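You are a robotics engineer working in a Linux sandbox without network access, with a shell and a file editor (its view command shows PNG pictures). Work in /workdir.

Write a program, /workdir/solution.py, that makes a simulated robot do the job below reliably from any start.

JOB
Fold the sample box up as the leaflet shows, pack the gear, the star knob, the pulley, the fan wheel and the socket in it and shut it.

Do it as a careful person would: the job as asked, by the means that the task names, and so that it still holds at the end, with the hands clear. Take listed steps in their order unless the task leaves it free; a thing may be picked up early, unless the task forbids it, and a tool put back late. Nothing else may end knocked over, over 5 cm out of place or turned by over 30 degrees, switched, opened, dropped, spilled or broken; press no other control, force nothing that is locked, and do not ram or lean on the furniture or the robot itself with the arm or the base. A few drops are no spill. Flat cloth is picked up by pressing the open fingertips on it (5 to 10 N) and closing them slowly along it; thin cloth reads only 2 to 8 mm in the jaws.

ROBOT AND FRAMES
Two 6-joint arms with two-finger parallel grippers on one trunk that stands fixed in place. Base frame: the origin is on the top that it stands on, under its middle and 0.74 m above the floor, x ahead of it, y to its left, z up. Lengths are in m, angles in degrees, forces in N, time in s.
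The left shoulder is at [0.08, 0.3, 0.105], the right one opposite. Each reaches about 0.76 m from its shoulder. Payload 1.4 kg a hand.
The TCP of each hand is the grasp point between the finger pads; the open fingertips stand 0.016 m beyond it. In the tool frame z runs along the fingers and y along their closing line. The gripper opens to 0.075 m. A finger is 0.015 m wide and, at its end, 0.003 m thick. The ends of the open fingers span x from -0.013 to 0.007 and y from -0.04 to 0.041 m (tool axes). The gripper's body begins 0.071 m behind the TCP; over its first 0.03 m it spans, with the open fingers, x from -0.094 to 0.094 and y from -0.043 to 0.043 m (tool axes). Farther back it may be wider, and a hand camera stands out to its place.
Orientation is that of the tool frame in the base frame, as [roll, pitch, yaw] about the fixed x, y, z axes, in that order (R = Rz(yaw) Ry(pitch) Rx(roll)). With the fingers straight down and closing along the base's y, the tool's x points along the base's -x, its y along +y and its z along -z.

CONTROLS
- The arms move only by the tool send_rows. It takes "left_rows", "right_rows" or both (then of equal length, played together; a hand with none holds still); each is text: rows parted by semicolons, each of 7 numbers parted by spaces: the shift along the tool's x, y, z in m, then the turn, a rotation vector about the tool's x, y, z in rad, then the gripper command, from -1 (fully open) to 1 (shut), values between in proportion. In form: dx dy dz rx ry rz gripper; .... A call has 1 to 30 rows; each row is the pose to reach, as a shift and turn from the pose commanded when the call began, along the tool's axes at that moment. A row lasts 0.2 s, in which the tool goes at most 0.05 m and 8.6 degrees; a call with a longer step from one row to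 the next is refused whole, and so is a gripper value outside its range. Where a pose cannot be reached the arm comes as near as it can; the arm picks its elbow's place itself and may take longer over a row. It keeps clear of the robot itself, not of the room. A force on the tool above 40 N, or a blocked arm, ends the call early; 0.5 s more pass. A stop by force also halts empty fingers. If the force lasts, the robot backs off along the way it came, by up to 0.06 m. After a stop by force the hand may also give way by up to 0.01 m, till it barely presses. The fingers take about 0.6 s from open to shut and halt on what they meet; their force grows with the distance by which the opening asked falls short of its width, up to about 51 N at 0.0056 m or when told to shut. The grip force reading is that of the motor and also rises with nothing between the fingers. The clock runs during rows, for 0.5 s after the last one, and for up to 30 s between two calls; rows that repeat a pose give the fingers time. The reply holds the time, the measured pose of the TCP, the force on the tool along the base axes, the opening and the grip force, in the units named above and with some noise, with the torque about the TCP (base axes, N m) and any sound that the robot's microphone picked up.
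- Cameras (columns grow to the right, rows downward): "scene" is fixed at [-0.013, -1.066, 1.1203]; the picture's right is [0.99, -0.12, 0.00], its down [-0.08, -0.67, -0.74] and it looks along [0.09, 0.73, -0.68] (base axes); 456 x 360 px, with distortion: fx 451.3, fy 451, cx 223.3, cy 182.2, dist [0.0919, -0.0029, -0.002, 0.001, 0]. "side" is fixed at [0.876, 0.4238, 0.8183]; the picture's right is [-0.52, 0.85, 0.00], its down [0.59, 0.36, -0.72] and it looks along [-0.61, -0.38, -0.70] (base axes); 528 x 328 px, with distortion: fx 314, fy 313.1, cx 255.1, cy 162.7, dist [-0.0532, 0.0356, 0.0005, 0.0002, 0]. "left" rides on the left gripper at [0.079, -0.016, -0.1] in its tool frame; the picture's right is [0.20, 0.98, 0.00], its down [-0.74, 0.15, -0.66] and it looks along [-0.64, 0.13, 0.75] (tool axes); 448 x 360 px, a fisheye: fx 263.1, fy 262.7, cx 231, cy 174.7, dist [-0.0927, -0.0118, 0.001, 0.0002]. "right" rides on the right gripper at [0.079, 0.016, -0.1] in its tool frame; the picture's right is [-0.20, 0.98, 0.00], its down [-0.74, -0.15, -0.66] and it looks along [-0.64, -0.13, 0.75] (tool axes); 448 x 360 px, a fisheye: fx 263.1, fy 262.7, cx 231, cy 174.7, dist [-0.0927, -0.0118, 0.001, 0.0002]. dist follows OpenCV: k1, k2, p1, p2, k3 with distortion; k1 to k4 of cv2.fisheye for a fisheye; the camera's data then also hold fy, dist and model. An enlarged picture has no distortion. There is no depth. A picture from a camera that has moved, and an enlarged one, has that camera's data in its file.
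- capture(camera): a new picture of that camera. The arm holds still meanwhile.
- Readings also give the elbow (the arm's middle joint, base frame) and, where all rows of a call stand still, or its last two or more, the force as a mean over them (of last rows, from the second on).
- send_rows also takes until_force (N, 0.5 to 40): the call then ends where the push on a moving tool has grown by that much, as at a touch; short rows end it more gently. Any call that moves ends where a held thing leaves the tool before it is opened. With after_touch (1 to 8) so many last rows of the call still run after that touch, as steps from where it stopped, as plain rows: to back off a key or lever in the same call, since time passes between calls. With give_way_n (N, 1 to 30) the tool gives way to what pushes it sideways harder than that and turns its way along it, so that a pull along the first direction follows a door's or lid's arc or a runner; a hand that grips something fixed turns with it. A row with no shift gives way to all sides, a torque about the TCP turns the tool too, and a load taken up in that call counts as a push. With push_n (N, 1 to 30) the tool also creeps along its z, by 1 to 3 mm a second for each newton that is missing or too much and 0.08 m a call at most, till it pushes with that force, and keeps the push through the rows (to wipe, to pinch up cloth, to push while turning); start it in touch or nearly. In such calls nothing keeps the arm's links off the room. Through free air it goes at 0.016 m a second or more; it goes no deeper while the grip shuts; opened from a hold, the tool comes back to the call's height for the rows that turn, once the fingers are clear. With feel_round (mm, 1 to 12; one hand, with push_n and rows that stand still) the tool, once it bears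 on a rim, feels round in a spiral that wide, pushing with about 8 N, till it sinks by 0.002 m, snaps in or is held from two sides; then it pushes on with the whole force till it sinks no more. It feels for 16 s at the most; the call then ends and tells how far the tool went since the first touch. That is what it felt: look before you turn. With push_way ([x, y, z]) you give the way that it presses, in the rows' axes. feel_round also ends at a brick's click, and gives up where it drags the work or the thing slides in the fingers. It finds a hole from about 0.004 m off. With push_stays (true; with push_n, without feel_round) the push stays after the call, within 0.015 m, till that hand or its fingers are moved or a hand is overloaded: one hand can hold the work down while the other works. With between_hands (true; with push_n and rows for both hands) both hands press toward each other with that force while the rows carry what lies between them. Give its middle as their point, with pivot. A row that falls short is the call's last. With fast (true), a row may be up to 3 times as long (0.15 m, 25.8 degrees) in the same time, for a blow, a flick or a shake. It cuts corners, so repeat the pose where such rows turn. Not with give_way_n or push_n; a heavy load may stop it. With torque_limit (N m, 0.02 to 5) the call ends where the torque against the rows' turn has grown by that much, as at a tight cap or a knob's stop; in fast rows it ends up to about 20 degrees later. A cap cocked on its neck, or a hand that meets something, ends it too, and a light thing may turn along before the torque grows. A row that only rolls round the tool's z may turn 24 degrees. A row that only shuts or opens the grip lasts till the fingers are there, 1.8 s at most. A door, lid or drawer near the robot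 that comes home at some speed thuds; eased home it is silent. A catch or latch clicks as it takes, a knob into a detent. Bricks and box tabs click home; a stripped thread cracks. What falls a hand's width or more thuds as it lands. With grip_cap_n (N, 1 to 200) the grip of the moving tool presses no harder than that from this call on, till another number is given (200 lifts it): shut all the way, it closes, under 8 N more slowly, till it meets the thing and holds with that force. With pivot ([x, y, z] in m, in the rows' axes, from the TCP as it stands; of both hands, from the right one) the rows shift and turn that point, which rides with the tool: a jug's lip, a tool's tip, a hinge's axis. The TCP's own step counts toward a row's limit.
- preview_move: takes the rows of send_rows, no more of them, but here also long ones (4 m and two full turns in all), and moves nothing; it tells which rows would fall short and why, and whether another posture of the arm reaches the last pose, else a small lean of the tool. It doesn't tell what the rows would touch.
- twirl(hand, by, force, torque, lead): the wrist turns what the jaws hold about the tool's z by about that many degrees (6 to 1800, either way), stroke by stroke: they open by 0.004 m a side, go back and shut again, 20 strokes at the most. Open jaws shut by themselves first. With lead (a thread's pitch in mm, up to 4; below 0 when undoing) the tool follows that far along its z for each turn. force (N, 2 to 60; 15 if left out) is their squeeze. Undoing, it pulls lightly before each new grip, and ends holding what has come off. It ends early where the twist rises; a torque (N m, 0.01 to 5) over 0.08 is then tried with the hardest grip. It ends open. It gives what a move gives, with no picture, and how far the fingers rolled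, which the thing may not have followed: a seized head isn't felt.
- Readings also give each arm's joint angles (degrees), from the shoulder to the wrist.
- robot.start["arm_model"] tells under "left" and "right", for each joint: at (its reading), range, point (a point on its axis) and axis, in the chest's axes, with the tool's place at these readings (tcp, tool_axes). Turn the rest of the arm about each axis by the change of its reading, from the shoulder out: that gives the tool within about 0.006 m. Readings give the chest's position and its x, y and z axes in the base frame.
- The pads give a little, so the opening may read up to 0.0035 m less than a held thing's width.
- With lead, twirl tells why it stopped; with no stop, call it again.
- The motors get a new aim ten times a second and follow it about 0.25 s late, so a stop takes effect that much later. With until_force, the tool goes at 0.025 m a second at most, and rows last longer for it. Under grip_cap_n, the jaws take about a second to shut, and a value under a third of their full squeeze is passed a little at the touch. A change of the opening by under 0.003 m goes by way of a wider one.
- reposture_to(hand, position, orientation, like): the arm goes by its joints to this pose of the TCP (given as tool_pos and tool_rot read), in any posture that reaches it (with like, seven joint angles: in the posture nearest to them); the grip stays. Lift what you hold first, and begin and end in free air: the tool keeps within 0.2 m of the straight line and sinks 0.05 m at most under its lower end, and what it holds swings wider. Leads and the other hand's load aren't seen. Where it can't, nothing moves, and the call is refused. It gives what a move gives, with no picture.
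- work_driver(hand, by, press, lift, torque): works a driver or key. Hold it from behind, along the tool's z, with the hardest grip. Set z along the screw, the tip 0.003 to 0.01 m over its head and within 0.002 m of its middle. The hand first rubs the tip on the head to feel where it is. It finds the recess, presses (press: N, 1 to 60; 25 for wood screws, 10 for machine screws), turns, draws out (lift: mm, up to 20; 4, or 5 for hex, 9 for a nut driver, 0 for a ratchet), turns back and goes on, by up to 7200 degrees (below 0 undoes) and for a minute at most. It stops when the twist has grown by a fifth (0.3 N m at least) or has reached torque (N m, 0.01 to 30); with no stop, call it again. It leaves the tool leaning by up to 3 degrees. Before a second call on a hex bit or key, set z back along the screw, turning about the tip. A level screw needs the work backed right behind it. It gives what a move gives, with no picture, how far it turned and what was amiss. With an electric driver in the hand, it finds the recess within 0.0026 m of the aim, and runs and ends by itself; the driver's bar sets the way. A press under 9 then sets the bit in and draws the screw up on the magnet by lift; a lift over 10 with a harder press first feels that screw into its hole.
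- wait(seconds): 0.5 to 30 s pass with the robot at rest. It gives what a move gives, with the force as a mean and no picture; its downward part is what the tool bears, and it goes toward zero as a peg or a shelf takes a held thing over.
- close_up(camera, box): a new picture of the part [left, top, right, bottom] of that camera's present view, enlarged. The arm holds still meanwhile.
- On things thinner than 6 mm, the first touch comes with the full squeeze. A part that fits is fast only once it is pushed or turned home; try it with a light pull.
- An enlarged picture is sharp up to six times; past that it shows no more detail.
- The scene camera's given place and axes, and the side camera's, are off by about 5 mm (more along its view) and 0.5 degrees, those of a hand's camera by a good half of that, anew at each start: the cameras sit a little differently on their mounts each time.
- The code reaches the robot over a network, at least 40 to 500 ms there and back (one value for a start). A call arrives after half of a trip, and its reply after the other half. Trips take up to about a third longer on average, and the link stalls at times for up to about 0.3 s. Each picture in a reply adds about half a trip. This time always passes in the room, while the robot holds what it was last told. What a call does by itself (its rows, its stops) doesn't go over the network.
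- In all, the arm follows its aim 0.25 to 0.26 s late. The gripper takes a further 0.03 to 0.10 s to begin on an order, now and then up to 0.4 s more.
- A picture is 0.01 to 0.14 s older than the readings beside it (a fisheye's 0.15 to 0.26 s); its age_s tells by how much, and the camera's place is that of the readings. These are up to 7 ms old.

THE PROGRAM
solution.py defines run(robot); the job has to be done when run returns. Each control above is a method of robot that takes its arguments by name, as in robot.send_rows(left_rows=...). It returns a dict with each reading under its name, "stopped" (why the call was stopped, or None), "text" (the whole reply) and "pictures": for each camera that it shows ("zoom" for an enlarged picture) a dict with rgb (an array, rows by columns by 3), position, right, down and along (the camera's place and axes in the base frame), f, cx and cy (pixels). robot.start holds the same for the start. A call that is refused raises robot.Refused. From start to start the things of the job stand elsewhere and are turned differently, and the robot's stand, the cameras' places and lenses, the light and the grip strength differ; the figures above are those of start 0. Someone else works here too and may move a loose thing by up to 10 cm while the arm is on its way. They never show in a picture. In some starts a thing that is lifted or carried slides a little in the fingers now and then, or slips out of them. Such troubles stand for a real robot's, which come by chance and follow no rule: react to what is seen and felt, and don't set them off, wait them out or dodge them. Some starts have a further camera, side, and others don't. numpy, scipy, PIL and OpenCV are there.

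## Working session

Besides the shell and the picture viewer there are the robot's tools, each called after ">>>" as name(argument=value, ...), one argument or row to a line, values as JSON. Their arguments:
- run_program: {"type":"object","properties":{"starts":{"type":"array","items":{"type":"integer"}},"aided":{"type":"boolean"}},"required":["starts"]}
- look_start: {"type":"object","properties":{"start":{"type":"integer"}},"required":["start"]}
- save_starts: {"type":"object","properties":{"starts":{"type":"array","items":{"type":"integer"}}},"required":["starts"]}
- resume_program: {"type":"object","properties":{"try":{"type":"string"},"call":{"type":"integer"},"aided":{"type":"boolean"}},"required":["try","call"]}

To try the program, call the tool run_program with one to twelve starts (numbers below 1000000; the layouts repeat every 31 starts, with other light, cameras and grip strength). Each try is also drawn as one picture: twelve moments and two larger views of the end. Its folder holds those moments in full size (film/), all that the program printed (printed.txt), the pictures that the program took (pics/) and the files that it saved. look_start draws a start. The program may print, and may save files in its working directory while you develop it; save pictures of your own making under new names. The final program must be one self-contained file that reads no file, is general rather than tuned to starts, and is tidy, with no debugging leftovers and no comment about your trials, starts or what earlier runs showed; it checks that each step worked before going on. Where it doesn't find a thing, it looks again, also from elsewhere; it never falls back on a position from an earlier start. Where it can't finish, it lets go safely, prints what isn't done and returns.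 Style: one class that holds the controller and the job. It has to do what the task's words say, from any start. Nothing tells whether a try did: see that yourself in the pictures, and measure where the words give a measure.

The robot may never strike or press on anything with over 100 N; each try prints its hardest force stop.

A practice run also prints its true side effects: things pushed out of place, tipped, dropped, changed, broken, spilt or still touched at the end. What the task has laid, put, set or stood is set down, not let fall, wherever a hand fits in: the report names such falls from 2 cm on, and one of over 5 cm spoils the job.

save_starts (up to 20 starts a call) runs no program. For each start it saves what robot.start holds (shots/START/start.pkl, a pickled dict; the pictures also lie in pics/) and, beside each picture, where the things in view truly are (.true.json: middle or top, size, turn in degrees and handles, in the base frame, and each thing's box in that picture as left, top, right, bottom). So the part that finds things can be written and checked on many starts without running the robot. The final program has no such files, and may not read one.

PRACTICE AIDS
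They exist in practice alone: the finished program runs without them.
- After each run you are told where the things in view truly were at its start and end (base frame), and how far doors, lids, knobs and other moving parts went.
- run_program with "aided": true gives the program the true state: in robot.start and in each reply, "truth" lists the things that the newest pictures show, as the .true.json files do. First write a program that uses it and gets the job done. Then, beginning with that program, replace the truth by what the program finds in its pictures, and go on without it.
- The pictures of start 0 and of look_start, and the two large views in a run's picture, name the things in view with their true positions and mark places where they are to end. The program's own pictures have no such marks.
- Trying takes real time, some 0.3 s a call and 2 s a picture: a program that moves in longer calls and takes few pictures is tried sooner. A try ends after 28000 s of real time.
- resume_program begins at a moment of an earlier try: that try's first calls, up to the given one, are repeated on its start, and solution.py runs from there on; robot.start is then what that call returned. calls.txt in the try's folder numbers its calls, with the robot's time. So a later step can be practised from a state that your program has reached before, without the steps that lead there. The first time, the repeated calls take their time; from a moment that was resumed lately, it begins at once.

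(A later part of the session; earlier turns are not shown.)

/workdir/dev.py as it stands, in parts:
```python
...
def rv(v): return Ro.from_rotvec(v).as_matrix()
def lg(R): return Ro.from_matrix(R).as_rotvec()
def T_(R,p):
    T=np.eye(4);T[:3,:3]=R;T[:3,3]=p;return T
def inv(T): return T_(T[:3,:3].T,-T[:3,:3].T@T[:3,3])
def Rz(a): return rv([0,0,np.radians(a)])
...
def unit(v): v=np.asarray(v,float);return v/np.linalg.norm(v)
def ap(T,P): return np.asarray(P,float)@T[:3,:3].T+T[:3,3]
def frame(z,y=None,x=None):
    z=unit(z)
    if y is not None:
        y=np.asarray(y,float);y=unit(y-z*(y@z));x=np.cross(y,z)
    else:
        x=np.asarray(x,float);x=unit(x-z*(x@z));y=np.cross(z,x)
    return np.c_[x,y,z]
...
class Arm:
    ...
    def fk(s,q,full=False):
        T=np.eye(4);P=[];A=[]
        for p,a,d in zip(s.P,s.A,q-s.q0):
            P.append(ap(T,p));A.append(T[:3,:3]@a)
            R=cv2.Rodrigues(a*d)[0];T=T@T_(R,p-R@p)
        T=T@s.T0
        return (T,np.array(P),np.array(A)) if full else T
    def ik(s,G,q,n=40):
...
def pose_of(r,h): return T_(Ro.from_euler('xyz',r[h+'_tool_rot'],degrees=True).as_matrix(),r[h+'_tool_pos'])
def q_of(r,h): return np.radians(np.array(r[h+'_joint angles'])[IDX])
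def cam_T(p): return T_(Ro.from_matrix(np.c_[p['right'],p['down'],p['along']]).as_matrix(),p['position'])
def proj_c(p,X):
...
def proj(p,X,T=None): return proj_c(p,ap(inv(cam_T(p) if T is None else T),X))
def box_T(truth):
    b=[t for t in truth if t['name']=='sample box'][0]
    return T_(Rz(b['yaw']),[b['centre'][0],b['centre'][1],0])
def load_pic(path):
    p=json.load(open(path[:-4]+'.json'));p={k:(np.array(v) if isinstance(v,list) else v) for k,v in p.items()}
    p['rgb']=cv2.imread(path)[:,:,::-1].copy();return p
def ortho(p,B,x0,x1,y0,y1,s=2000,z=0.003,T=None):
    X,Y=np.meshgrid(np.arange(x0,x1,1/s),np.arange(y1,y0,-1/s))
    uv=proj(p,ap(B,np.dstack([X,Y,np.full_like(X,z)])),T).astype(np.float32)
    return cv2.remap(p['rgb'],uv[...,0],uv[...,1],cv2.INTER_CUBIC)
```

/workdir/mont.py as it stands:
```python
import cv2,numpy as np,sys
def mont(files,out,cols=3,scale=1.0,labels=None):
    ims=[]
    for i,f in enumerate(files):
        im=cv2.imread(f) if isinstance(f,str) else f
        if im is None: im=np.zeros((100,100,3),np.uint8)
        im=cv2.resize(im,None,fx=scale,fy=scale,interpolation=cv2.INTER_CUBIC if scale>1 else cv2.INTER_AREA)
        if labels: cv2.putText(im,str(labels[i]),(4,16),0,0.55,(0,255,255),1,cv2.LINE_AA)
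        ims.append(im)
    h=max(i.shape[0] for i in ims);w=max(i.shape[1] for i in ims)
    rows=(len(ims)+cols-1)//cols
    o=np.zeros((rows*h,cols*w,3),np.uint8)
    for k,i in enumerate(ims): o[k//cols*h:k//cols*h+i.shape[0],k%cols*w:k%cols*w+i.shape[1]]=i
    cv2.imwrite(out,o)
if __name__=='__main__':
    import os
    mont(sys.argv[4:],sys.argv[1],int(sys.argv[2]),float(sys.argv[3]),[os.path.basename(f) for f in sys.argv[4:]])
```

```bash
cd /workdir; cat >> dev.py <<'E'
from scipy.spatial.transform import Slerp
def interp(A,B,t): return T_(A[:3,:3]@rv(t*lg(A[:3,:3].T@B[:3,:3])),A[:3,3]+t*(B[:3,3]-A[:3,3]))
def dist(A,B): return np.linalg.norm(A[:3,3]-B[:3,3]),np.degrees(np.linalg.norm(lg(A[:3,:3].T@B[:3,:3])))
HANDS=('left','right')
class Bot:
    def __init__(s,robot):
        s.rb=robot;s.r=robot.start;s.log=[];s.n=0
        st=robot.start if 'arm_model' in robot.start else pickle.load(open('/workdir/shots/0/start.pkl','rb'))
        s.arm={h:Arm(st['arm_model'][h],np.array(st['chest position'])) for h in HANDS}
        s.cmd={h:pose_of(s.r,h) for h in HANDS};s.g={h:1-2*s.r[h+'_width']/0.075 for h in HANDS}
        s.g={h:float(np.clip(g,-1,1)) for h,g in s.g.items()}
        s.truth=s.r.get('truth');s.pics=dict(robot.start['pictures'])
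    def pose(s,h): return pose_of(s.r,h)
    def q(s,h): return q_of(s.r,h)
    def F(s,h): return np.array(s.r.get(h+'_mean force',s.r[h+'_ft_force']))
    def note(s,kind,r,**k):
        s.n+=1
        if r.get('truth'): s.truth=r['truth']
        if 'left_tool_pos' in r: s.r=r
        s.log.append(dict(n=s.n,kind=kind,r={a:b for a,b in s.r.items() if a not in('pictures','text','truth')},truth=r.get('truth'),cmd={h:s.cmd[h].copy() for h in HANDS},**k))
    def save(s): pickle.dump(s.log,open('log.pkl','wb'))
    def rows(s,paths,**kw):
        """paths: hand -> list of (T,g)"""
        n=max(len(p) for p in paths.values())
        for i in range(0,n,30):
            a={};last={}
            for h,p in paths.items():
                p=(list(p)+[p[-1]]*(n-len(p)))[i:i+30];Ci=inv(s.cmd[h])
                a[h+'_rows']=';'.join(' '.join('%.5f'%v for v in np.r_[(Ci@T)[:3,3],lg((Ci@T)[:3,:3]),g]) for T,g in p);last[h]=p[-1]
            r=s.rb.send_rows(**a,**kw)
            for h in paths:
                s.cmd[h]=last[h][0].copy() if not r['stopped'] else pose_of(r,h);s.g[h]=last[h][1]
            s.note('rows',r)
            if r['stopped']: print('STOPPED',s.n,r['stopped']);break
        return r
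    def line(s,h,Ts,g=None,v=0.03,w=7,start=None):
        out=[];A=s.cmd[h] if start is None else start;g=s.g[h] if g is None else g
        for B in (Ts if isinstance(Ts,list) else [Ts]):
            d,a=dist(A,B);n=max(1,int(np.ceil(max(d/v,a/w))))
            out+=[(interp(A,B,(i+1)/n),g) for i in range(n)];A=B
        return out
    def move(s,h,Ts,g=None,v=0.03,w=7,hold=0,**kw):
        p=s.line(h,Ts,g,v,w);return s.rows({h:p+[p[-1]]*hold},**kw)
    def jpath(s,h,G,g=None):
        a=s.arm[h];q0,_=a.ik(s.cmd[h],s.q(h));q1,e=a.ik(G,q0,100)
        if e>1e-3: print('IK FAIL',h,e,np.degrees(q1))
        g=s.g[h] if g is None else g
        for n in range(1,200):
            P=[a.fk(q0+(q1-q0)*i/n) for i in range(n+1)]
            if all(dist(A,B)[0]<0.04 and dist(A,B)[1]<7.5 for A,B in zip([s.cmd[h]]+P[1:],P[1:])): break
        return [(T,g) for T in P[1:]]
    def jmove(s,h,G,g=None): return s.rows({h:s.jpath(h,G,g)})
    def grip(s,h,g,**kw): return s.rows({h:[(s.cmd[h],g)]*2},**kw)
    def wait(s,t=0.5): r=s.rb.wait(seconds=t);s.note('wait',r);return r
    def cap(s,c,**k):
        r=s.rb.capture(camera=c);p=r['pictures'][c];s.pics[c]=p;s.note('cap',r,cam=c,pic=p,**k);return p
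    def zoom(s,c,X,size,**k):
        p=s.pics[c];u,v=proj(p,X);H,W=p['rgb'].shape[:2]
        w=max(W/6,size*p['f']/np.linalg.norm(p['position']-X))/2;hh=w*H/W
        u=np.clip(u,w,W-w);v=np.clip(v,hh,H-hh)
        r=s.rb.close_up(camera=c,box=[int(round(x)) for x in(u-w,v-hh,u+w,v+hh)]);z=r['pictures']['zoom'];s.note('zoom',r,cam=c,pic=z,**k);return z
    def angles(s): return {t['name'][11:]:round(t['now']) for t in s.truth if 'now' in t}
E
cat > solution.py <<'E'
import sys;sys.path.insert(0,'/workdir')
from dev import *
def run(robot):
    b=Bot(robot);B=box_T(b.truth)
    # gripper portraits
    h='right';cam=b.pics['scene'];D=unit(cam['position']-b.pose(h)[:3,3])
    a=b.arm[h]
    for q,g in (([10,30,80,70,90,0],-1),([10,30,80,70,90,-80],-1),([10,30,80,0,90,-80],-1),([10,30,80,0,90,30],-1),([10,30,80,0,90,30],1),([10,30,80,0,90,110],1)):
        b.jmove(h,a.fk(np.radians(q)),g);b.wait()
        b.zoom('scene',ap(b.pose(h),[-0.02,0,-0.06]),0.28)
        print(np.degrees(b.q(h)),dist(b.cmd[h],b.pose(h)),b.pose(h)[:3,3]-b.cmd[h][:3,3],b.F(h))
    b.save()
E
```

```text
(no output)
```

>>> run_program(
  starts=[1],
)

```text
start 1: the program crashed; ended at 0 s after 0 calls; force stops 0; side effects: none; picture: runs/005_start1/film.png
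truly, at the start (base frame, m): sample box middle [0.224, 0.011, 0.002], turned 70.0 degrees; gear middle [0.411, 0.369, 0.017], turned -142.0 degrees; sample box inside top [0.223, 0.011, 0.003], turned 70.0 degrees; star knob middle [0.348, 0.32, 0.017], turned -142.0 degrees; pulley middle [0.459, 0.308, 0.017], turned -142.0 degrees; fan wheel middle [0.396, 0.258, 0.017], turned -142.0 degrees; socket middle [0.507, 0.246, 0.017], turned -142.0 degrees; sample board middle [0.424, 0.288, 0.004], turned -142.0 degrees; sample box left front ear middle [0.283, -0.126, 0.002], turned to -0.0 degrees (shut 90.0, open 0.0); sample box right front ear middle [0.357, 0.079, 0.002], turned to -0.0 degrees (shut 90.0, open 0.0); sample box right side middle [0.261, 0.114, 0.002], turned to 0.0 degrees (shut 90.0, open 0.0); sample box inner wall middle [0.366, -0.04, 0.002], turned to 0.0 degrees (shut 90.0, open 0.0); sample box wall top middle [0.342, -0.032, 0.002], turned to -0.0 degrees (shut 90.0, open 0.0); sample box right back ear middle [0.169, 0.147, 0.002], turned to 0.0 degrees (shut 90.0, open 0.0); sample box front wall middle [0.318, -0.023, 0.002], turned to -0.0 degrees (shut 90.0, open 0.0); sample box left side middle [0.187, -0.092, 0.002], turned to 0.0 degrees (shut 90.0, open 0.0)
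truly, at the end (base frame, m): sample box middle [0.224, 0.011, 0.002], turned 70.0 degrees; gear middle [0.411, 0.369, 0.017], turned -142.0 degrees; sample box inside top [0.223, 0.011, 0.003], turned 70.0 degrees; star knob middle [0.348, 0.32, 0.017], turned -142.0 degrees; pulley middle [0.459, 0.308, 0.017], turned -142.0 degrees; fan wheel middle [0.396, 0.258, 0.017], turned -142.0 degrees; socket middle [0.507, 0.246, 0.017], turned -142.0 degrees; sample board middle [0.424, 0.288, 0.004], turned -142.0 degrees; sample box left front ear middle [0.283, -0.126, 0.002], turned to -0.0 degrees (shut 90.0, open 0.0); sample box right front ear middle [0.357, 0.079, 0.002], turned to -0.0 degrees (shut 90.0, open 0.0); sample box right side middle [0.261, 0.114, 0.002], turned to 0.0 degrees (shut 90.0, open 0.0); sample box inner wall middle [0.366, -0.04, 0.002], turned to 0.0 degrees (shut 90.0, open 0.0); sample box wall top middle [0.342, -0.032, 0.002], turned to -0.0 degrees (shut 90.0, open 0.0); sample box right back ear middle [0.169, 0.147, 0.002], turned to 0.0 degrees (shut 90.0, open 0.0); sample box front wall middle [0.318, -0.023, 0.002], turned to -0.0 degrees (shut 90.0, open 0.0); sample box left side middle [0.187, -0.092, 0.002], turned to 0.0 degrees (shut 90.0, open 0.0)
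truly, parts that move: sample box left front ear turns from 90 (shut) to 0 (open) degrees: -0 at the start, -0 to -0 on the way, -0 at the end; sample box right front ear turns from 90 (shut) to 0 (open) degrees: -0 at the start, -0 to -0 on the way, -0 at the end; sample box right side turns from 90 (shut) to 0 (open) degrees: 0 at the start, 0 to 0 on the way, 0 at the end; sample box inner wall turns from 90 (shut) to 0 (open) degrees: 0 at the start, 0 to 0 on the way, 0 at the end; sample box wall top turns from 90 (shut) to 0 (open) degrees: -0 at the start, -0 to -0 on the way, -0 at the end; sample box right back ear turns from 90 (shut) to 0 (open) degrees: 0 at the start, 0 to 0 on the way, 0 at the end; sample box front wall turns from 90 (shut) to 0 (open) degrees: -0 at the start, -0 to -0 on the way, -0 at the end; sample box left side turns from 90 (shut) to 0 (open) degrees: 0 at the start, 0 to 0 on the way, 0 at the end
Traceback (most recent call last):
  File "solution.py", line 4, in run
    b=Bot(robot);B=box_T(b.truth)
                   ~~~~~^^^^^^^^^
  File "/workdir/dev.py", line 61, in box_T
    b=[t for t in truth if t['name']=='sample box'][0]
                  ^^^^^
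TypeError: 'NoneType' object is not iterable
```

```bash
cd /workdir; cat > solution.py <<'E'
import sys;sys.path.insert(0,'/workdir')
from dev import *
def run(robot):
    b=Bot(robot);B=box_T(b.truth)
    h='right';a=b.arm[h]
    for q,g in (([10,30,80,70,90,0],-1),([10,30,80,70,90,-80],-1),([10,30,80,0,90,-80],-1),([10,30,80,0,90,30],-1),([10,30,80,0,90,30],1),([10,30,80,0,90,110],1)):
        b.jmove(h,a.fk(np.radians(q)),g);b.wait()
        b.zoom('scene',ap(b.pose(h),[-0.02,0,-0.06]),0.28)
        print(np.degrees(b.q(h)),dist(b.cmd[h],b.pose(h)),b.pose(h)[:3,3]-b.cmd[h][:3,3],b.F(h))
    rng=np.random.default_rng(0)
    for h in ('right','left'):
        a=b.arm[h];home=pose_of(robot.start,h);k=0
        b.jmove(h,home,1)
        while k<12:
            tgt=ap(B,[rng.uniform(-.05,.05),rng.uniform(-.08,.05),0])
            base=a.P[0];rad=unit(np.r_[(tgt-base)[:2],0]);tan=np.cross([0,0,1],rad)
            z=unit([0,0,-1]+rad*rng.uniform(-.4,.7)+tan*rng.uniform(-.7,.7))
            R=frame(z,x=-rad)@Rz(rng.uniform(-100,100))
            d=rng.uniform(.05,.16)
            cam=np.array([.079,0,-.1]);look=unit([-.38,0,.92])
            p=tgt-R@(cam+look*(0.14+d))
            G=T_(R,p)
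            if p[2]<0.06 or np.hypot(*p[:2])<0.2 or np.hypot(*ap(G,cam)[:2])<0.15: continue
            q,e=a.ik(G,b.q(h),100)
            if e>1e-4 or np.any(q<a.rng[:,0]+.1) or np.any(q>a.rng[:,1]-.1): continue
            P=b.jpath(h,G)
            if min(T[2,3] for T,_ in P)<0.05: continue
            b.rows({h:P+[P[-1]]*3});b.cap(h);k+=1
            print(h,b.n,np.degrees(b.q(h)),np.degrees(b.q(h)-q).round(1),((b.pose(h)[:3,3]-b.cmd[h][:3,3])*1e3).round(1),b.F(h))
        b.jmove(h,home,1)
    b.save()
E
```

```text
(no output)
```

>>> run_program(
  starts=[1],
  aided=true,
)

```text
start 1: the program ran to its end; ended at 130 s after 70 calls; force stops 0; side effects: none; picture: runs/006_start1/film.png
truly, at the start (base frame, m): sample box middle [0.224, 0.011, 0.002], turned 70.0 degrees; gear middle [0.411, 0.369, 0.017], turned -142.0 degrees; sample box inside top [0.223, 0.011, 0.003], turned 70.0 degrees; star knob middle [0.348, 0.32, 0.017], turned -142.0 degrees; pulley middle [0.459, 0.308, 0.017], turned -142.0 degrees; fan wheel middle [0.396, 0.258, 0.017], turned -142.0 degrees; socket middle [0.507, 0.246, 0.017], turned -142.0 degrees; sample board middle [0.424, 0.288, 0.004], turned -142.0 degrees; sample box left front ear middle [0.283, -0.126, 0.002], turned to -0.0 degrees (shut 90.0, open 0.0); sample box right front ear middle [0.357, 0.079, 0.002], turned to -0.0 degrees (shut 90.0, open 0.0); sample box right side middle [0.261, 0.114, 0.002], turned to 0.0 degrees (shut 90.0, open 0.0); sample box inner wall middle [0.366, -0.04, 0.002], turned to 0.0 degrees (shut 90.0, open 0.0); sample box wall top middle [0.342, -0.032, 0.002], turned to -0.0 degrees (shut 90.0, open 0.0); sample box right back ear middle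 [0.169, 0.147, 0.002], turned to 0.0 degrees (shut 90.0, open 0.0); sample box front wall middle [0.318, -0.023, 0.002], turned to -0.0 degrees (shut 90.0, open 0.0); sample box left side middle [0.187, -0.092, 0.002], turned to 0.0 degrees (shut 90.0, open 0.0)
truly, at the end (base frame, m): sample box middle [0.224, 0.011, 0.002], turned 70.0 degrees; gear middle [0.411, 0.369, 0.017], turned -142.0 degrees; sample box inside top [0.223, 0.011, 0.003], turned 70.0 degrees; star knob middle [0.348, 0.32, 0.017], turned -142.0 degrees; pulley middle [0.459, 0.308, 0.017], turned -142.0 degrees; fan wheel middle [0.396, 0.258, 0.017], turned -142.0 degrees; socket middle [0.507, 0.246, 0.017], turned -142.0 degrees; sample board middle [0.424, 0.288, 0.004], turned -142.0 degrees; sample box left front ear middle [0.283, -0.126, 0.002], turned to -0.0 degrees (shut 90.0, open 0.0); sample box right front ear middle [0.357, 0.079, 0.002], turned to -0.0 degrees (shut 90.0, open 0.0); sample box right side middle [0.261, 0.114, 0.002], turned to 0.0 degrees (shut 90.0, open 0.0); sample box inner wall middle [0.366, -0.04, 0.002], turned to 0.0 degrees (shut 90.0, open 0.0); sample box wall top middle [0.342, -0.032, 0.002], turned to -0.0 degrees (shut 90.0, open 0.0); sample box right back ear middle [0.169, 0.147, 0.002], turned to 0.0 degrees (shut 90.0, open 0.0); sample box front wall middle [0.318, -0.023, 0.002], turned to -0.0 degrees (shut 90.0, open 0.0); sample box left side middle [0.187, -0.092, 0.002], turned to 0.0 degrees (shut 90.0, open 0.0)
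truly, parts that move: sample box left front ear turns from 90 (shut) to 0 (open) degrees: -0 at the start, -0 to -0 on the way, -0 at the end; sample box right front ear turns from 90 (shut) to 0 (open) degrees: -0 at the start, -0 to -0 on the way, -0 at the end; sample box right side turns from 90 (shut) to 0 (open) degrees: 0 at the start, 0 to 0 on the way, 0 at the end; sample box inner wall turns from 90 (shut) to 0 (open) degrees: 0 at the start, 0 to 0 on the way, 0 at the end; sample box wall top turns from 90 (shut) to 0 (open) degrees: -0 at the start, -0 to -0 on the way, -0 at the end; sample box right back ear turns from 90 (shut) to 0 (open) degrees: 0 at the start, 0 to 0 on the way, 0 at the end; sample box front wall turns from 90 (shut) to 0 (open) degrees: -0 at the start, -0 to -0 on the way, -0 at the end; sample box left side turns from 90 (shut) to 0 (open) degrees: 0 at the start, 0 to 0 on the way, 0 at the end
.5  19.6  91.9  66.9  66.9 -61.7] [ 0.  -0.1 -0.2  0.1 -0.1  0.3] [-0.9  0.2  0.6] [-2.52 -2.2  -0.61]
right 27 [ 59.9  -3.1 106.4  53.5  89.8   5.4] [-0.2  0.1 -0.3  0.4 -0.3 -0.3] [-0.5 -0.5  0.5] [1.8  2.14 1.6 ]
right 29 [  35.2    2.   107.5   68.    54.7 -100.2] [ 0.1 -0.3 -0.1 -0.1  0.2  0.5] [ 0.  -0.6  1. ] [0.82 0.8  0.85]
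right 31 [ 60.1 -20.3 135.9  31.   86.6 -43.8] [-0.2  0.  -0.1  0.3 -0.6 -0.4] [-0.6 -0.2 -0. ] [1.17 1.71 0.87]
right 33 [47.1 19.9 91.4 58.5 80.6 59.5] [ 0.  -0.  -0.1 -0.1  0.1 -0.3] [0.3 0.1 0.5] [-3.1  -2.95 -1.41]
right 35 [ 80.4  15.2 103.1  49.1 127.7  -9.2] [ 0.1  0.1 -0.2  0.1 -0.1  0.1] [-1.2  0.7 -0.3] [0.2  0.18 0.28]
right 37 [35.7 18.8 92.5 71.1 54.3 57.8] [-0.1 -0.1  0.1 -0.1  0.1 -0.2] [-0.4 -0.6  0.1] [-0.65 -0.63 -0.97]
right 39 [ 36.2   4.2 124.2  29.8  61.3  70.1] [-0.1  0.1  0.  -0.  -0.2 -0. ] [-0.  -0.4 -0.2] [ 2.49  0.92 -0.07]
right 41 [ 38.2 -11.7 127.9  36.6  75.4  -4.9] [-0.   0.1 -0.  -0.2 -0.3  0.2] [-0.2  0.7  0.1] [2.8  1.38 0.67]
right 43 [ 60.2  -4.8 106.8  56.9  94.1   3.4] [ 0.  -0.3  0.3 -0.4 -0.1 -0.2] [-0.1  0.1 -0.2] [-1.39 -2.01 -1.36]
left 47 [ 59.5  -3.  116.4  58.8  84.6 -70.6] [-0.1  0.3 -0.2  0.1  0.2  0.1] [ 0.5  0.5 -0.1] [ 1.51 -2.38  0.79]
left 49 [ 53.2 -19.7 131.8  44.1  74.4 -60.1] [ 0.   0.1  0.1 -0.   0.  -0.2] [-0.  -0.  -0.6] [ 1.47 -1.3   1.26]
left 51 [39.7 27.8 88.7 63.3 60.3  1.3] [-0.  -0.1  0.2 -0.2  0.3 -0.1] [ 0.5  0.7 -0.3] [-3.68  2.1  -0.6 ]
left 53 [ 36.3  10.  102.8  63.1  60.3 -59. ] [-0.   0.1  0.  -0.1  0.   0.4] [ 0.3 -0.4 -0.4] [ 2.58 -1.71  0.85]
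left 55 [ 25.1  11.6 102.8  71.   57.3  19.8] [-0.1  0.2 -0.2 -0.   0.2 -0.2] [ 1.1  0.5 -1.2] [-2.65  0.36 -0.94]
left 57 [ 33.2 -17.4 127.4  57.3  54.  -41.6] [-0.1  0.2 -0.1  0.1  0.2  0. ] [ 0.3  0.5 -0.6] [ 1.58 -0.26  0.71]
left 59 [ 32.1  12.7 108.3  60.1  70.   62.6] [-0.1  0.1 -0.2  0.  -0.1 -0.5] [ 1.4 -0.1  0.2] [-0.88  0.09  0.55]
left 61 [ 27.2   0.7 120.3  39.7  53.3  -2.6] [ 0.1  0.2 -0.1 -0.1  0.1  0.1] [-0.1  0.  -0.8] [ 2.62 -1.76  0.59]
left 63 [ 59.4   3.5  96.4  78.2  87.2 -63.6] [-0.3  0.3 -0.2 -0.2 -0.2  0.1] [ 0.8 -1.  -0.4] [-1.41  1.87 -2.18]
left 65 [ 33.2   3.5 108.3  54.1  59.8 -28.7] [-0.1  0.  -0.1  0.1 -0.1 -0.4] [0.1 0.3 0.2] [ 1.39 -0.9   1.33]
left 67 [ 57.8  -9.  120.2  46.7  91.5   7. ] [-0.1  0.1  0.2 -0.3 -0.2 -0.3] [ 0.1  0.1 -0.7] [ 0.93 -2.    0.96]
left 69 [  43.6   -5.4  112.9   61.7   62.5 -109.3] [-0.1  0.  -0.  -0.3  0.  -0. ] [ 1.2 -0.1 -0. ] [-2.69  1.17 -1.7 ]
```

```bash
cd /workdir; head -8 runs/006_start1/printed.txt; python3 mont.py v/a.png 3 1.3 runs/006_start1/pics/*zoom*.png; python3 mont.py v/b.png 4 0.9 $(ls runs/006_start1/pics/*right.png | sed -n 2,5p) $(ls runs/006_start1/pics/*left.png | sed -n 2,5p)
```

```text
[ 9.9 30.  79.8 70.1 89.7  0.1] (np.float64(0.0005886793076964167), np.float64(0.36063474322378)) [0.     0.0002 0.0006] [-0.34  0.07  1.22]
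[ 10.   30.   80.   70.   89.8 -79.8] (np.float64(0.00013641094337634525), np.float64(0.28300205653058025)) [-0.0001  0.0001 -0.    ] [-2.88 -0.32 -0.78]
[ 10.1  30.   79.9   0.2  90.  -80. ] (np.float64(0.001044125635463487), np.float64(0.13726008557335068)) [-0.0004  0.0009 -0.0004] [ 1.39  0.   -0.07]
[ 9.9 30.  80.3 -0.3 89.8 29.8] (np.float64(0.0011899711381705036), np.float64(0.1267907094539749)) [-0.0003 -0.0003 -0.0011] [1.75 0.56 0.62]
[ 9.9 30.  80.1 -0.1 89.8 29.8] (np.float64(0.0004589000099942763), np.float64(0.2410913070468667)) [-0.0001 -0.0004 -0.0002] [-1.86 -0.18 -1.34]
[ 10.   30.1  80.   -0.1  90.1 110. ] (np.float64(0.0007683984063774242), np.float64(0.14794843958833784)) [ 0.0004 -0.0005 -0.0004] [-1.62 -0.05 -0.93]
right 21 [39.2 28.7 93.  63.3 57.8 38.6] [ 0.1  0.  -0.4  0.5  0.1 -0.2] [-0.3  0.1  1. ] [1.73 1.17 0.79]
right 23 [ 22.2   2.2 118.7  49.5  47.   14.6] [ 0.1  0.1 -0.2  0.3  0.2  0. ] [-0.5  0.4  0.1] [2.11 0.15 0.09]
```

View /workdir/v/a.png

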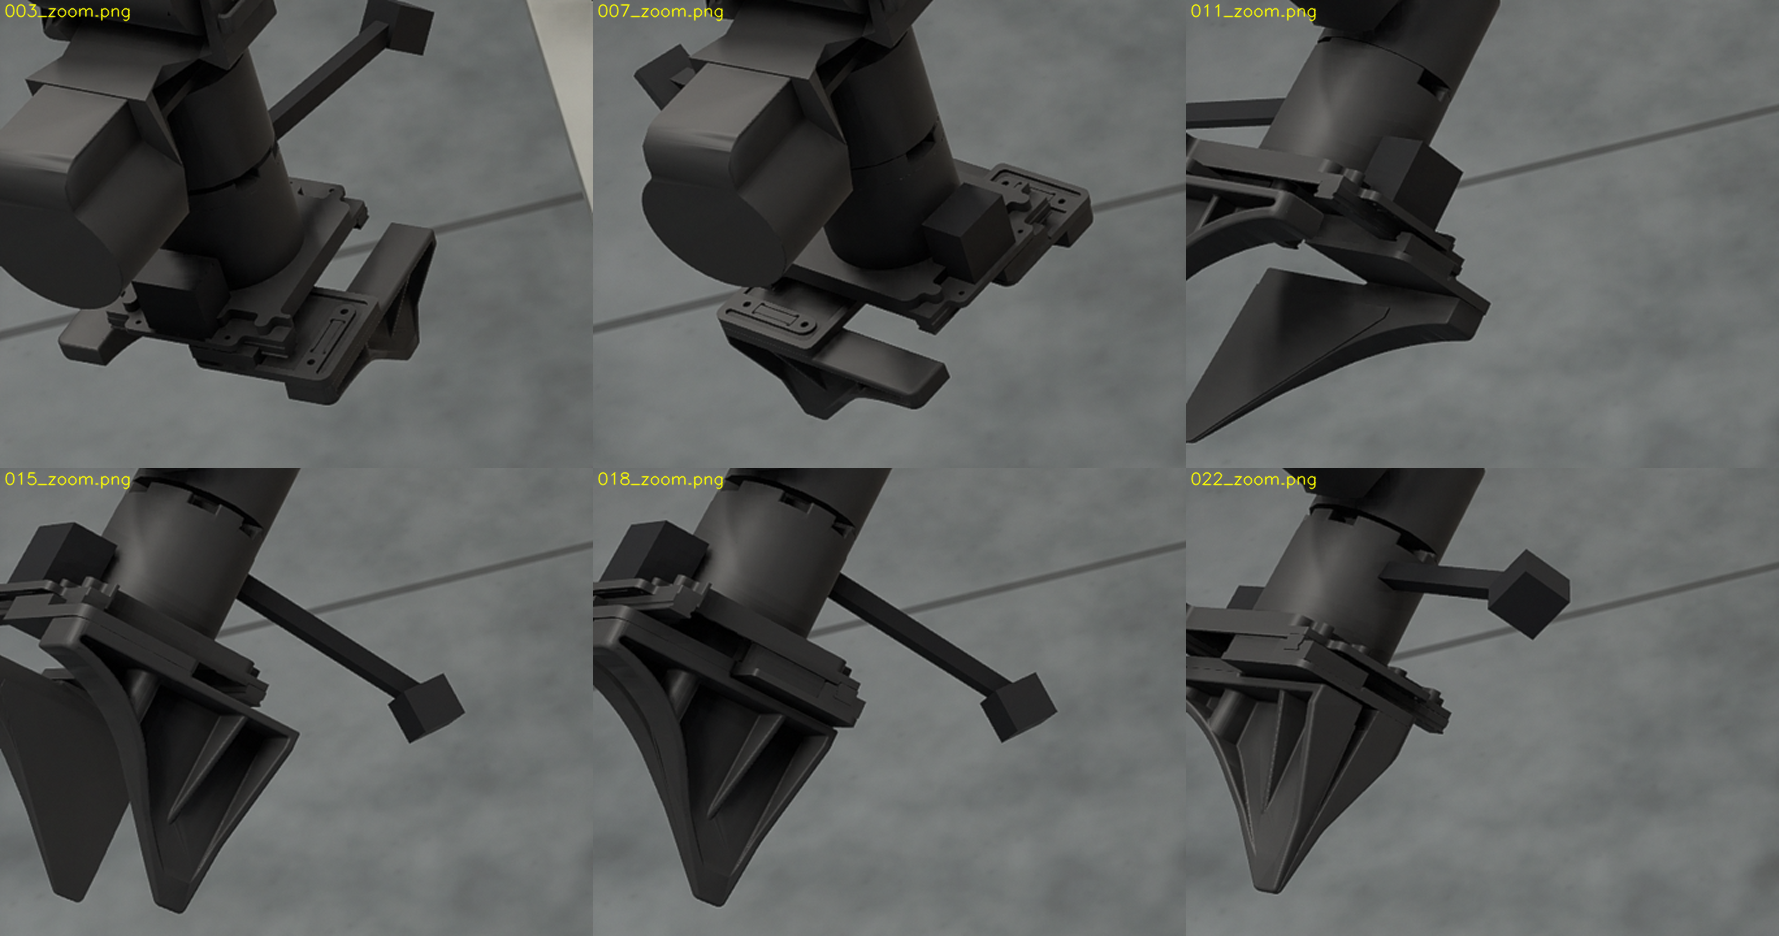

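View /workdir/v/b.png

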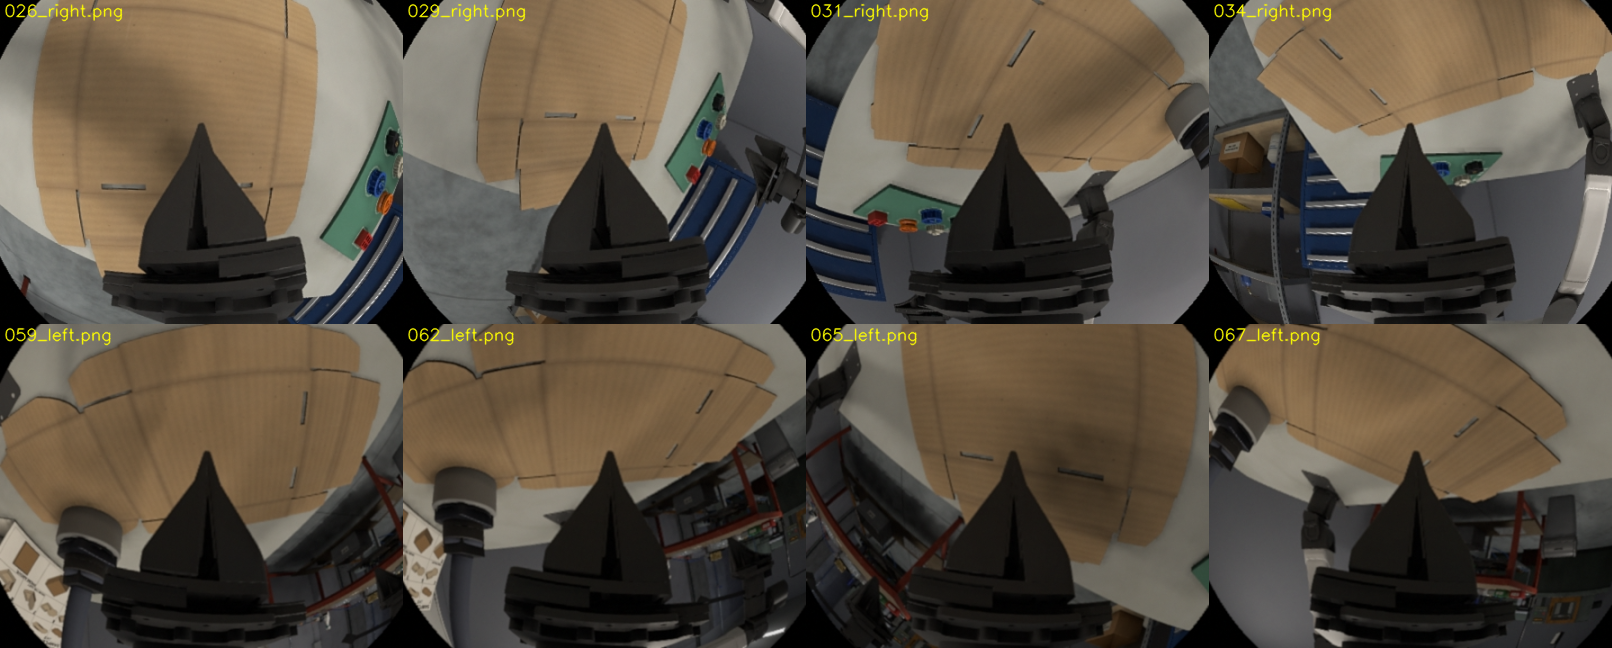

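```bash
cd /workdir; cat > t1.py <<'E'
from dev import *
p=load_pic('runs/003_start4/pics/006_zoom.png')
B=T_(Rz(38),[.271,.073,0])
s=2600
im=ortho(p,B,-.16,.16,-.2,.32,s)[:,:,::-1].copy()
im=cv2.rotate(im,cv2.ROTATE_90_CLOCKWISE)
for y in np.arange(-.2,.32,.02):
    u=int((y+.2)*s);cv2.line(im,(u,0),(u,10),(0,0,255),1);cv2.putText(im,'%d'%round(y*1000),(u-12,22),0,.4,(0,0,255))
for x in np.arange(-.16,.16,.02):
    v=int((x+.16)*s);cv2.line(im,(0,v),(10,v),(0,0,255),1);cv2.putText(im,'%d'%round(x*1000),(12,v+4),0,.4,(0,0,255))
cv2.imwrite('v/a.png',im)
E
python3 t1.py
```

```text
(no output)
```

View /workdir/v/a.png

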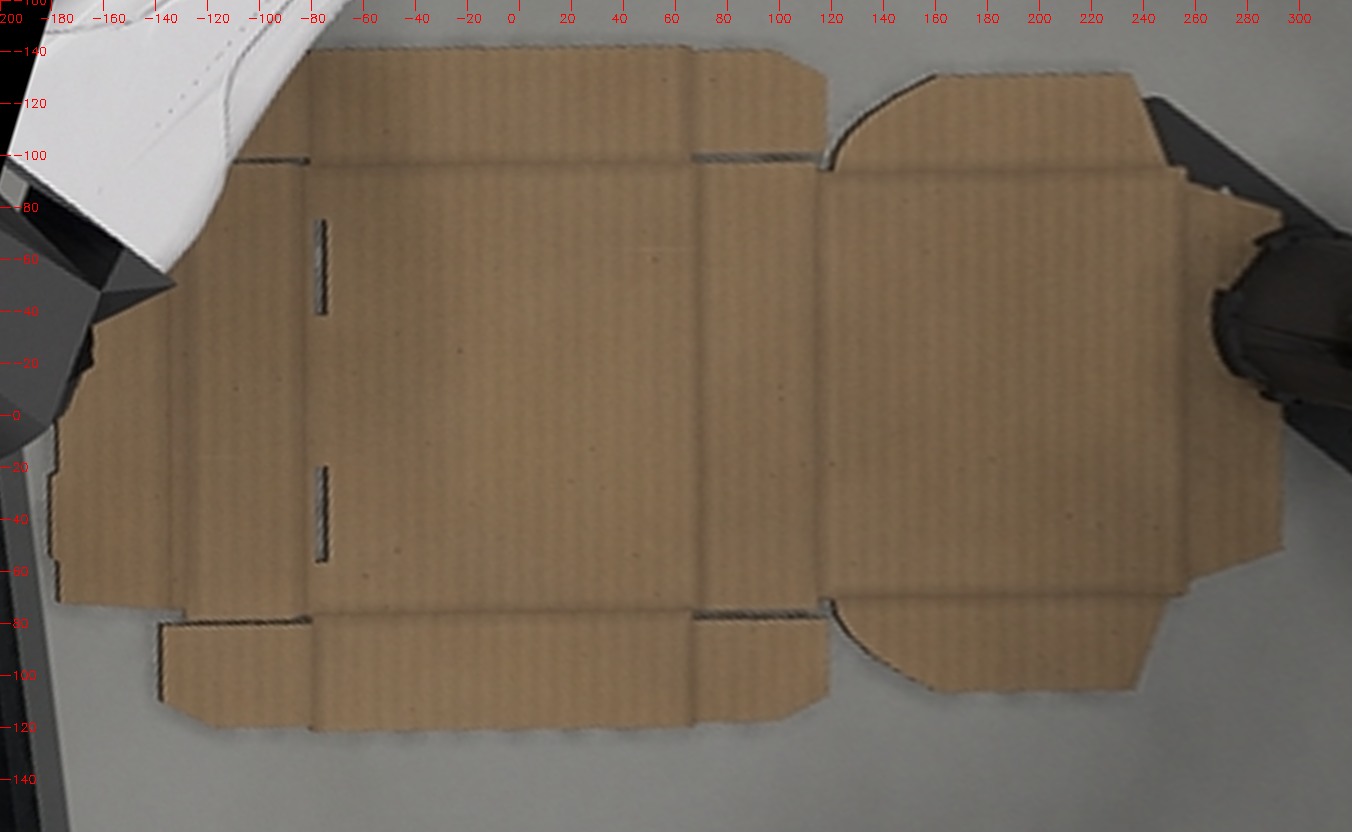

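```bash
cd /workdir; cat > vis.py <<'E'
from dev import *
from scipy.ndimage import map_coordinates, gaussian_filter, gaussian_filter1d
# half outline (x>0), mm, going from front to back
HALF=[(0,-170.5),(33,-170.5),(34,-173.5),(65,-173.5),(66,-170.5),(81.5,-170.5),(83.5,-128.4),(83.5,-121.7),(86.5,-121.7),(86.5,-76.5),
      (89,-76.5),(90,-131),(120,-131),(130.5,-112.5),(130.5,-73.2),(132,-73.2),(132,73.2),(130.5,73.2),(130,106.5),(119.5,124.7),(89.5,124.7),(89.5,73.2),(86.5,73.2),(86.5,121.6),(83,121.6),
      (83,127),(92,129.5),(101,137),(110,149.5),(118.5,166.5),(118.5,242),(83,256.5),(83,264),(78,264),(65,300.5),(0,300.5)]
OUT=np.array(HALF+[(-x,y) for x,y in HALF[::-1]][1:-1])/1000
SLOTS=[np.array([(s*31,-72.3),(s*31,-67.3),(s*68,-67.3),(s*68,-72.3)][::s])/1000 for s in(1,-1)]
def samples(poly,step=0.005,minlen=0.008):
    P=[];N=[];I=[]
    for k,(a,b) in enumerate(zip(poly,np.roll(poly,-1,0))):
        L=np.linalg.norm(b-a)
        if L<minlen: continue
        n=max(1,int(L/step));t=(b-a)/L
        for s in (np.arange(n)+.5)/n: P.append(a+(b-a)*s);N.append([t[1],-t[0]]);I.append(k)
    return np.array(P),np.array(N),np.array(I)
def brown(rgb):
    a=rgb.astype(np.float32);return a[...,0]-a[...,2]
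def se3(x): return T_(rv(x[3:]),x[:3])
def measure(p,f,C,P,N,reach,dark):
    """C: box->camera"""
    uv=proj_c(p,ap(C,P));n=proj_c(p,ap(C,P+N*1e-3))-uv
    t=proj_c(p,ap(C,P+np.cross([0,0,1],N)*1e-3))-uv;t/=np.linalg.norm(t,axis=1)[:,None]
    nn=np.c_[t[:,1],-t[:,0]];nn*=np.sign((nn*n).sum(1))[:,None]
    s=np.arange(-reach-3,reach+3.01,.5)
    g=uv[:,None]+s[None,:,None]*nn[:,None]
    pr=map_coordinates(f,[g[...,1],g[...,0]],order=1,cval=np.nan);dk=map_coordinates(dark,[g[...,1],g[...,0]],order=0,cval=1)
    d=-gaussian_filter1d(np.nan_to_num(pr),1.5,axis=1,order=1)*2
    d[dk>0]=0;d[:,:6]=0;d[:,-6:]=0
    k=np.clip((d*(1-.3*np.abs(s)/(reach+3))).argmax(1),1,len(s)-2);i=np.arange(len(P))
    a,b,c=d[i,k-1],d[i,k],d[i,k+1]
    off=s[k]+.5*np.clip(.5*(a-c)/np.minimum(a-2*b+c,-1e-6),-.5,.5)
    ok=(b>4)&(a>0)&(c>0)&(ap(C,P)[:,2]>0.02)
    return uv+off[:,None]*nn,nn,ok
def fit(p,C,reaches=(25,18,12,8,5,3,3),P=None,N=None):
    f=gaussian_filter(brown(p['rgb']),.5);dark=cv2.dilate(cv2.morphologyEx((p['rgb'].max(2)<55).astype(np.uint8),cv2.MORPH_OPEN,np.ones((5,5))),np.ones((9,9)))
    dark[:3]=dark[-3:]=1;dark[:,:3]=dark[:,-3:]=1
    P0,N0,I=samples(OUT);inner=(np.abs(P0[:,0])<.0905)&(np.abs(P0[:,0])>.085)&(P0[:,1]<.123)&(P0[:,1]>-.122)
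    sl=[samples(q) for q in SLOTS]
    P=np.r_[P0,sl[0][0],sl[1][0]];N=np.r_[N0,sl[0][1],sl[1][1]];inner=np.r_[inner,np.ones(len(P)-len(P0),bool)]
    P=np.c_[P,np.full(len(P),.003)];N=np.c_[N,np.zeros(len(P))]
    for r in reaches:
        m,nn,ok=measure(p,f,C,P,N,r,dark)
        if r>6: ok&=~inner
        for it in range(4):
            res=lambda x:((proj_c(p,ap(se3(x)@C,P[ok]))-m[ok])*nn[ok]).sum(1)
            e=res(np.zeros(6));J=np.array([(res(np.eye(6)[i]*1e-5)-e)/1e-5 for i in range(6)]).T
            w=1/(1+(e/max(.7,r/4))**2)**2
            H=J.T@(J*w[:,None])+np.diag([1/.01**2]*3+[1/.05**2]*3)*(r/3)**2
            C=se3(-np.linalg.solve(H,J.T@(w*e)))@C
    return C,dict(P=P[ok],N=N[ok],m=m[ok],nn=nn[ok],e=e,H=H)
def draw(p,C,info=None,k=2):
    im=cv2.resize(p['rgb'][:,:,::-1],None,fx=k,fy=k,interpolation=cv2.INTER_CUBIC)
    for poly in [OUT]+SLOTS:
        Q=np.concatenate([np.linspace(a,b,10) for a,b in zip(poly,np.roll(poly,-1,0))])
        uv=proj_c(p,ap(C,np.c_[Q,np.full(len(Q),.003)]))
        cv2.polylines(im,[np.int32(((uv+.5)*k-.5)*16)],True,(255,255,0),1,cv2.LINE_AA,4)
    if info:
        for u,e in zip(info['m'],info['e']): cv2.circle(im,tuple(np.int32((u+.5)*k)),1,(0,255,0) if abs(e)<1 else (0,0,255),-1)
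    return im
E
cat > t2.py <<'E'
from vis import *
from mont import mont
L=pickle.load(open('runs/006_start1/log.pkl','rb'))
B=T_(Rz(70),[.224,.011,0]);ims=[];res=[]
for l in L:
    if l['kind']!='cap': continue
    p=l['pic'];h=l['cam'];C0=inv(cam_T(p))@B
    C,info=fit(p,C0)
    Tt=B@inv(C);M=inv(pose_of(l['r'],h))@cam_T(p);tool=Tt@inv(M);rd=pose_of(l['r'],h)
    print(h,l['n'],(np.abs(info['e'])<1).sum(),len(info['e']),'%.2f'%np.median(np.abs(info['e'])),((tool[:3,3]-rd[:3,3])*1e3).round(1),np.degrees(lg(rd[:3,:3].T@tool[:3,:3])).round(1),np.degrees(lg(tool[:3,:3]@rd[:3,:3].T)).round(1),(M[:3,3]*1e3).round(1))
    ims.append(draw(p,C,info));res.append((l,C,info))
pickle.dump(res,open('cal1.pkl','wb'))
mont([ims[i] for i in (0,3,13,14)],'v/a.png',2,1)
E
python3 t2.py
```

```text
right 21 144 179 0.18 [-1.8  5.7 -0.8] [-0.1 -1.5 -2.6] [ 1.  -2.4  1.6] [  78.1   15.8 -100.9]
right 23 149 175 0.18 [-2.1  2.2 -0.9] [-0.4 -1.6 -3.3] [ 1.1 -3.2  1.2] [  78.5   15.8 -100.6]
right 25 208 237 0.22 [-3.4  3.1  0.2] [ 1.2 -0.4 -2.4] [ 1.2 -1.7  1.7] [  79.    15.6 -100.6]
right 27 202 222 0.24 [-4.1  5.8 -0.6] [ 0.2 -1.6 -2.2] [ 0.7 -1.8  1.8] [  78.6   15.7 -100. ]
right 29 204 219 0.13 [-3.6  2.6  0.9] [ 0.7  0.5 -2.9] [ 1.  -2.2  1.9] [  79.    16.2 -100.2]
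right 31 203 217 0.17 [-5.8  4.6  0.8] [ 0.8 -0.6 -2.4] [ 0.3 -1.8  1.8] [  79.2   15.8 -100.4]
right 33 155 170 0.24 [-2.8  5.4  0.9] [-0.8 -1.1 -2.3] [ 0.6 -1.8  1.9] [  78.    16.1 -100.2]
right 35 137 148 0.16 [-4.6  7.6 -3.1] [ 0.3 -0.6 -1.7] [-0.6 -0.5  1.6] [  79.2   16.  -100. ]
right 37 197 239 0.23 [-2.7  2.1 -0.7] [-1.4 -1.5 -3.2] [ 1.7 -3.1  1.4] [  77.9   16.2 -100.5]
right 39 150 172 0.25 [-1.3  3.8  2.2] [-0.6 -1.3 -2.4] [-0.1 -2.5  1.1] [  78.1   16.4 -100.2]
right 41 151 176 0.19 [-2.7  4.1  0.7] [ 0.3 -1.7 -2.5] [ 0.6 -2.4  1.7] [  78.8   15.6 -100. ]
right 43 196 213 0.22 [-5.   6.3 -0.9] [ 0.1 -1.7 -2.2] [ 0.8 -1.7  2.1] [  78.8   16.  -100. ]
left 47 218 258 0.23 [ 4.1  2.7 -2.1] [-1.   2.  -0.9] [ 0.9 -1.9  1.2] [ 77.5 -15.8 -99.6]
left 49 178 184 0.19 [ 3.9  3.6 -3.5] [-1.2  1.8 -1. ] [ 1.  -1.2  1.8] [ 77.2 -16.5 -99.8]
left 51 124 134 0.18 [-1.5  3.3 -5.3] [-2.7  0.3 -0.9] [ 2.5 -1.2  0.7] [ 78.1 -17.8 -99.1]
left 53 142 156 0.18 [ 0.9  3.8 -5. ] [-1.2  1.9 -0.9] [ 2.1 -1.   1. ] [ 77.3 -16.8 -99.4]
left 55 160 176 0.22 [-0.4  3.  -5.8] [-2.3 -0.4 -0.7] [ 2.4 -0.3  0.1] [ 79.1 -17.9 -99.4]
left 57 176 185 0.17 [ 2.3  4.8 -5.1] [-1.8  1.5 -1. ] [ 2.1 -0.7  1.4] [ 77.5 -16.9 -99.4]
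left 59 163 184 0.29 [-0.8  1.9 -5.5] [-1.4 -1.9 -0.6] [ 2.3 -0.8  0.4] [ 80.2 -17.1 -99.7]
left 61 122 134 0.16 [-1.8  2.8 -4.4] [-2.4  0.6 -0.9] [ 2.3 -0.2  1.3] [ 78.5 -17.7 -99.1]
left 63 265 302 0.24 [ 3.5  3.9 -2. ] [-1.5  1.7 -0.9] [ 0.6 -2.1  1. ] [ 77.2 -16.  -99.8]
left 65 157 178 0.17 [ 0.4  4.2 -4.4] [-2.   1.2 -1. ] [ 2.1 -0.6  1.4] [ 77.6 -17.5 -99.1]
left 67 167 189 0.20 [ 1.8  3.8 -2.6] [-2.2 -0.2 -0.8] [ 1.  -1.5  1.6] [ 78.1 -17.8 -99.8]
left 69 207 226 0.21 [ 2.2  3.4 -4.4] [ 0.5  1.9 -0.8] [ 1.5 -1.   1.1] [ 77.5 -15.4 -99.6]
```

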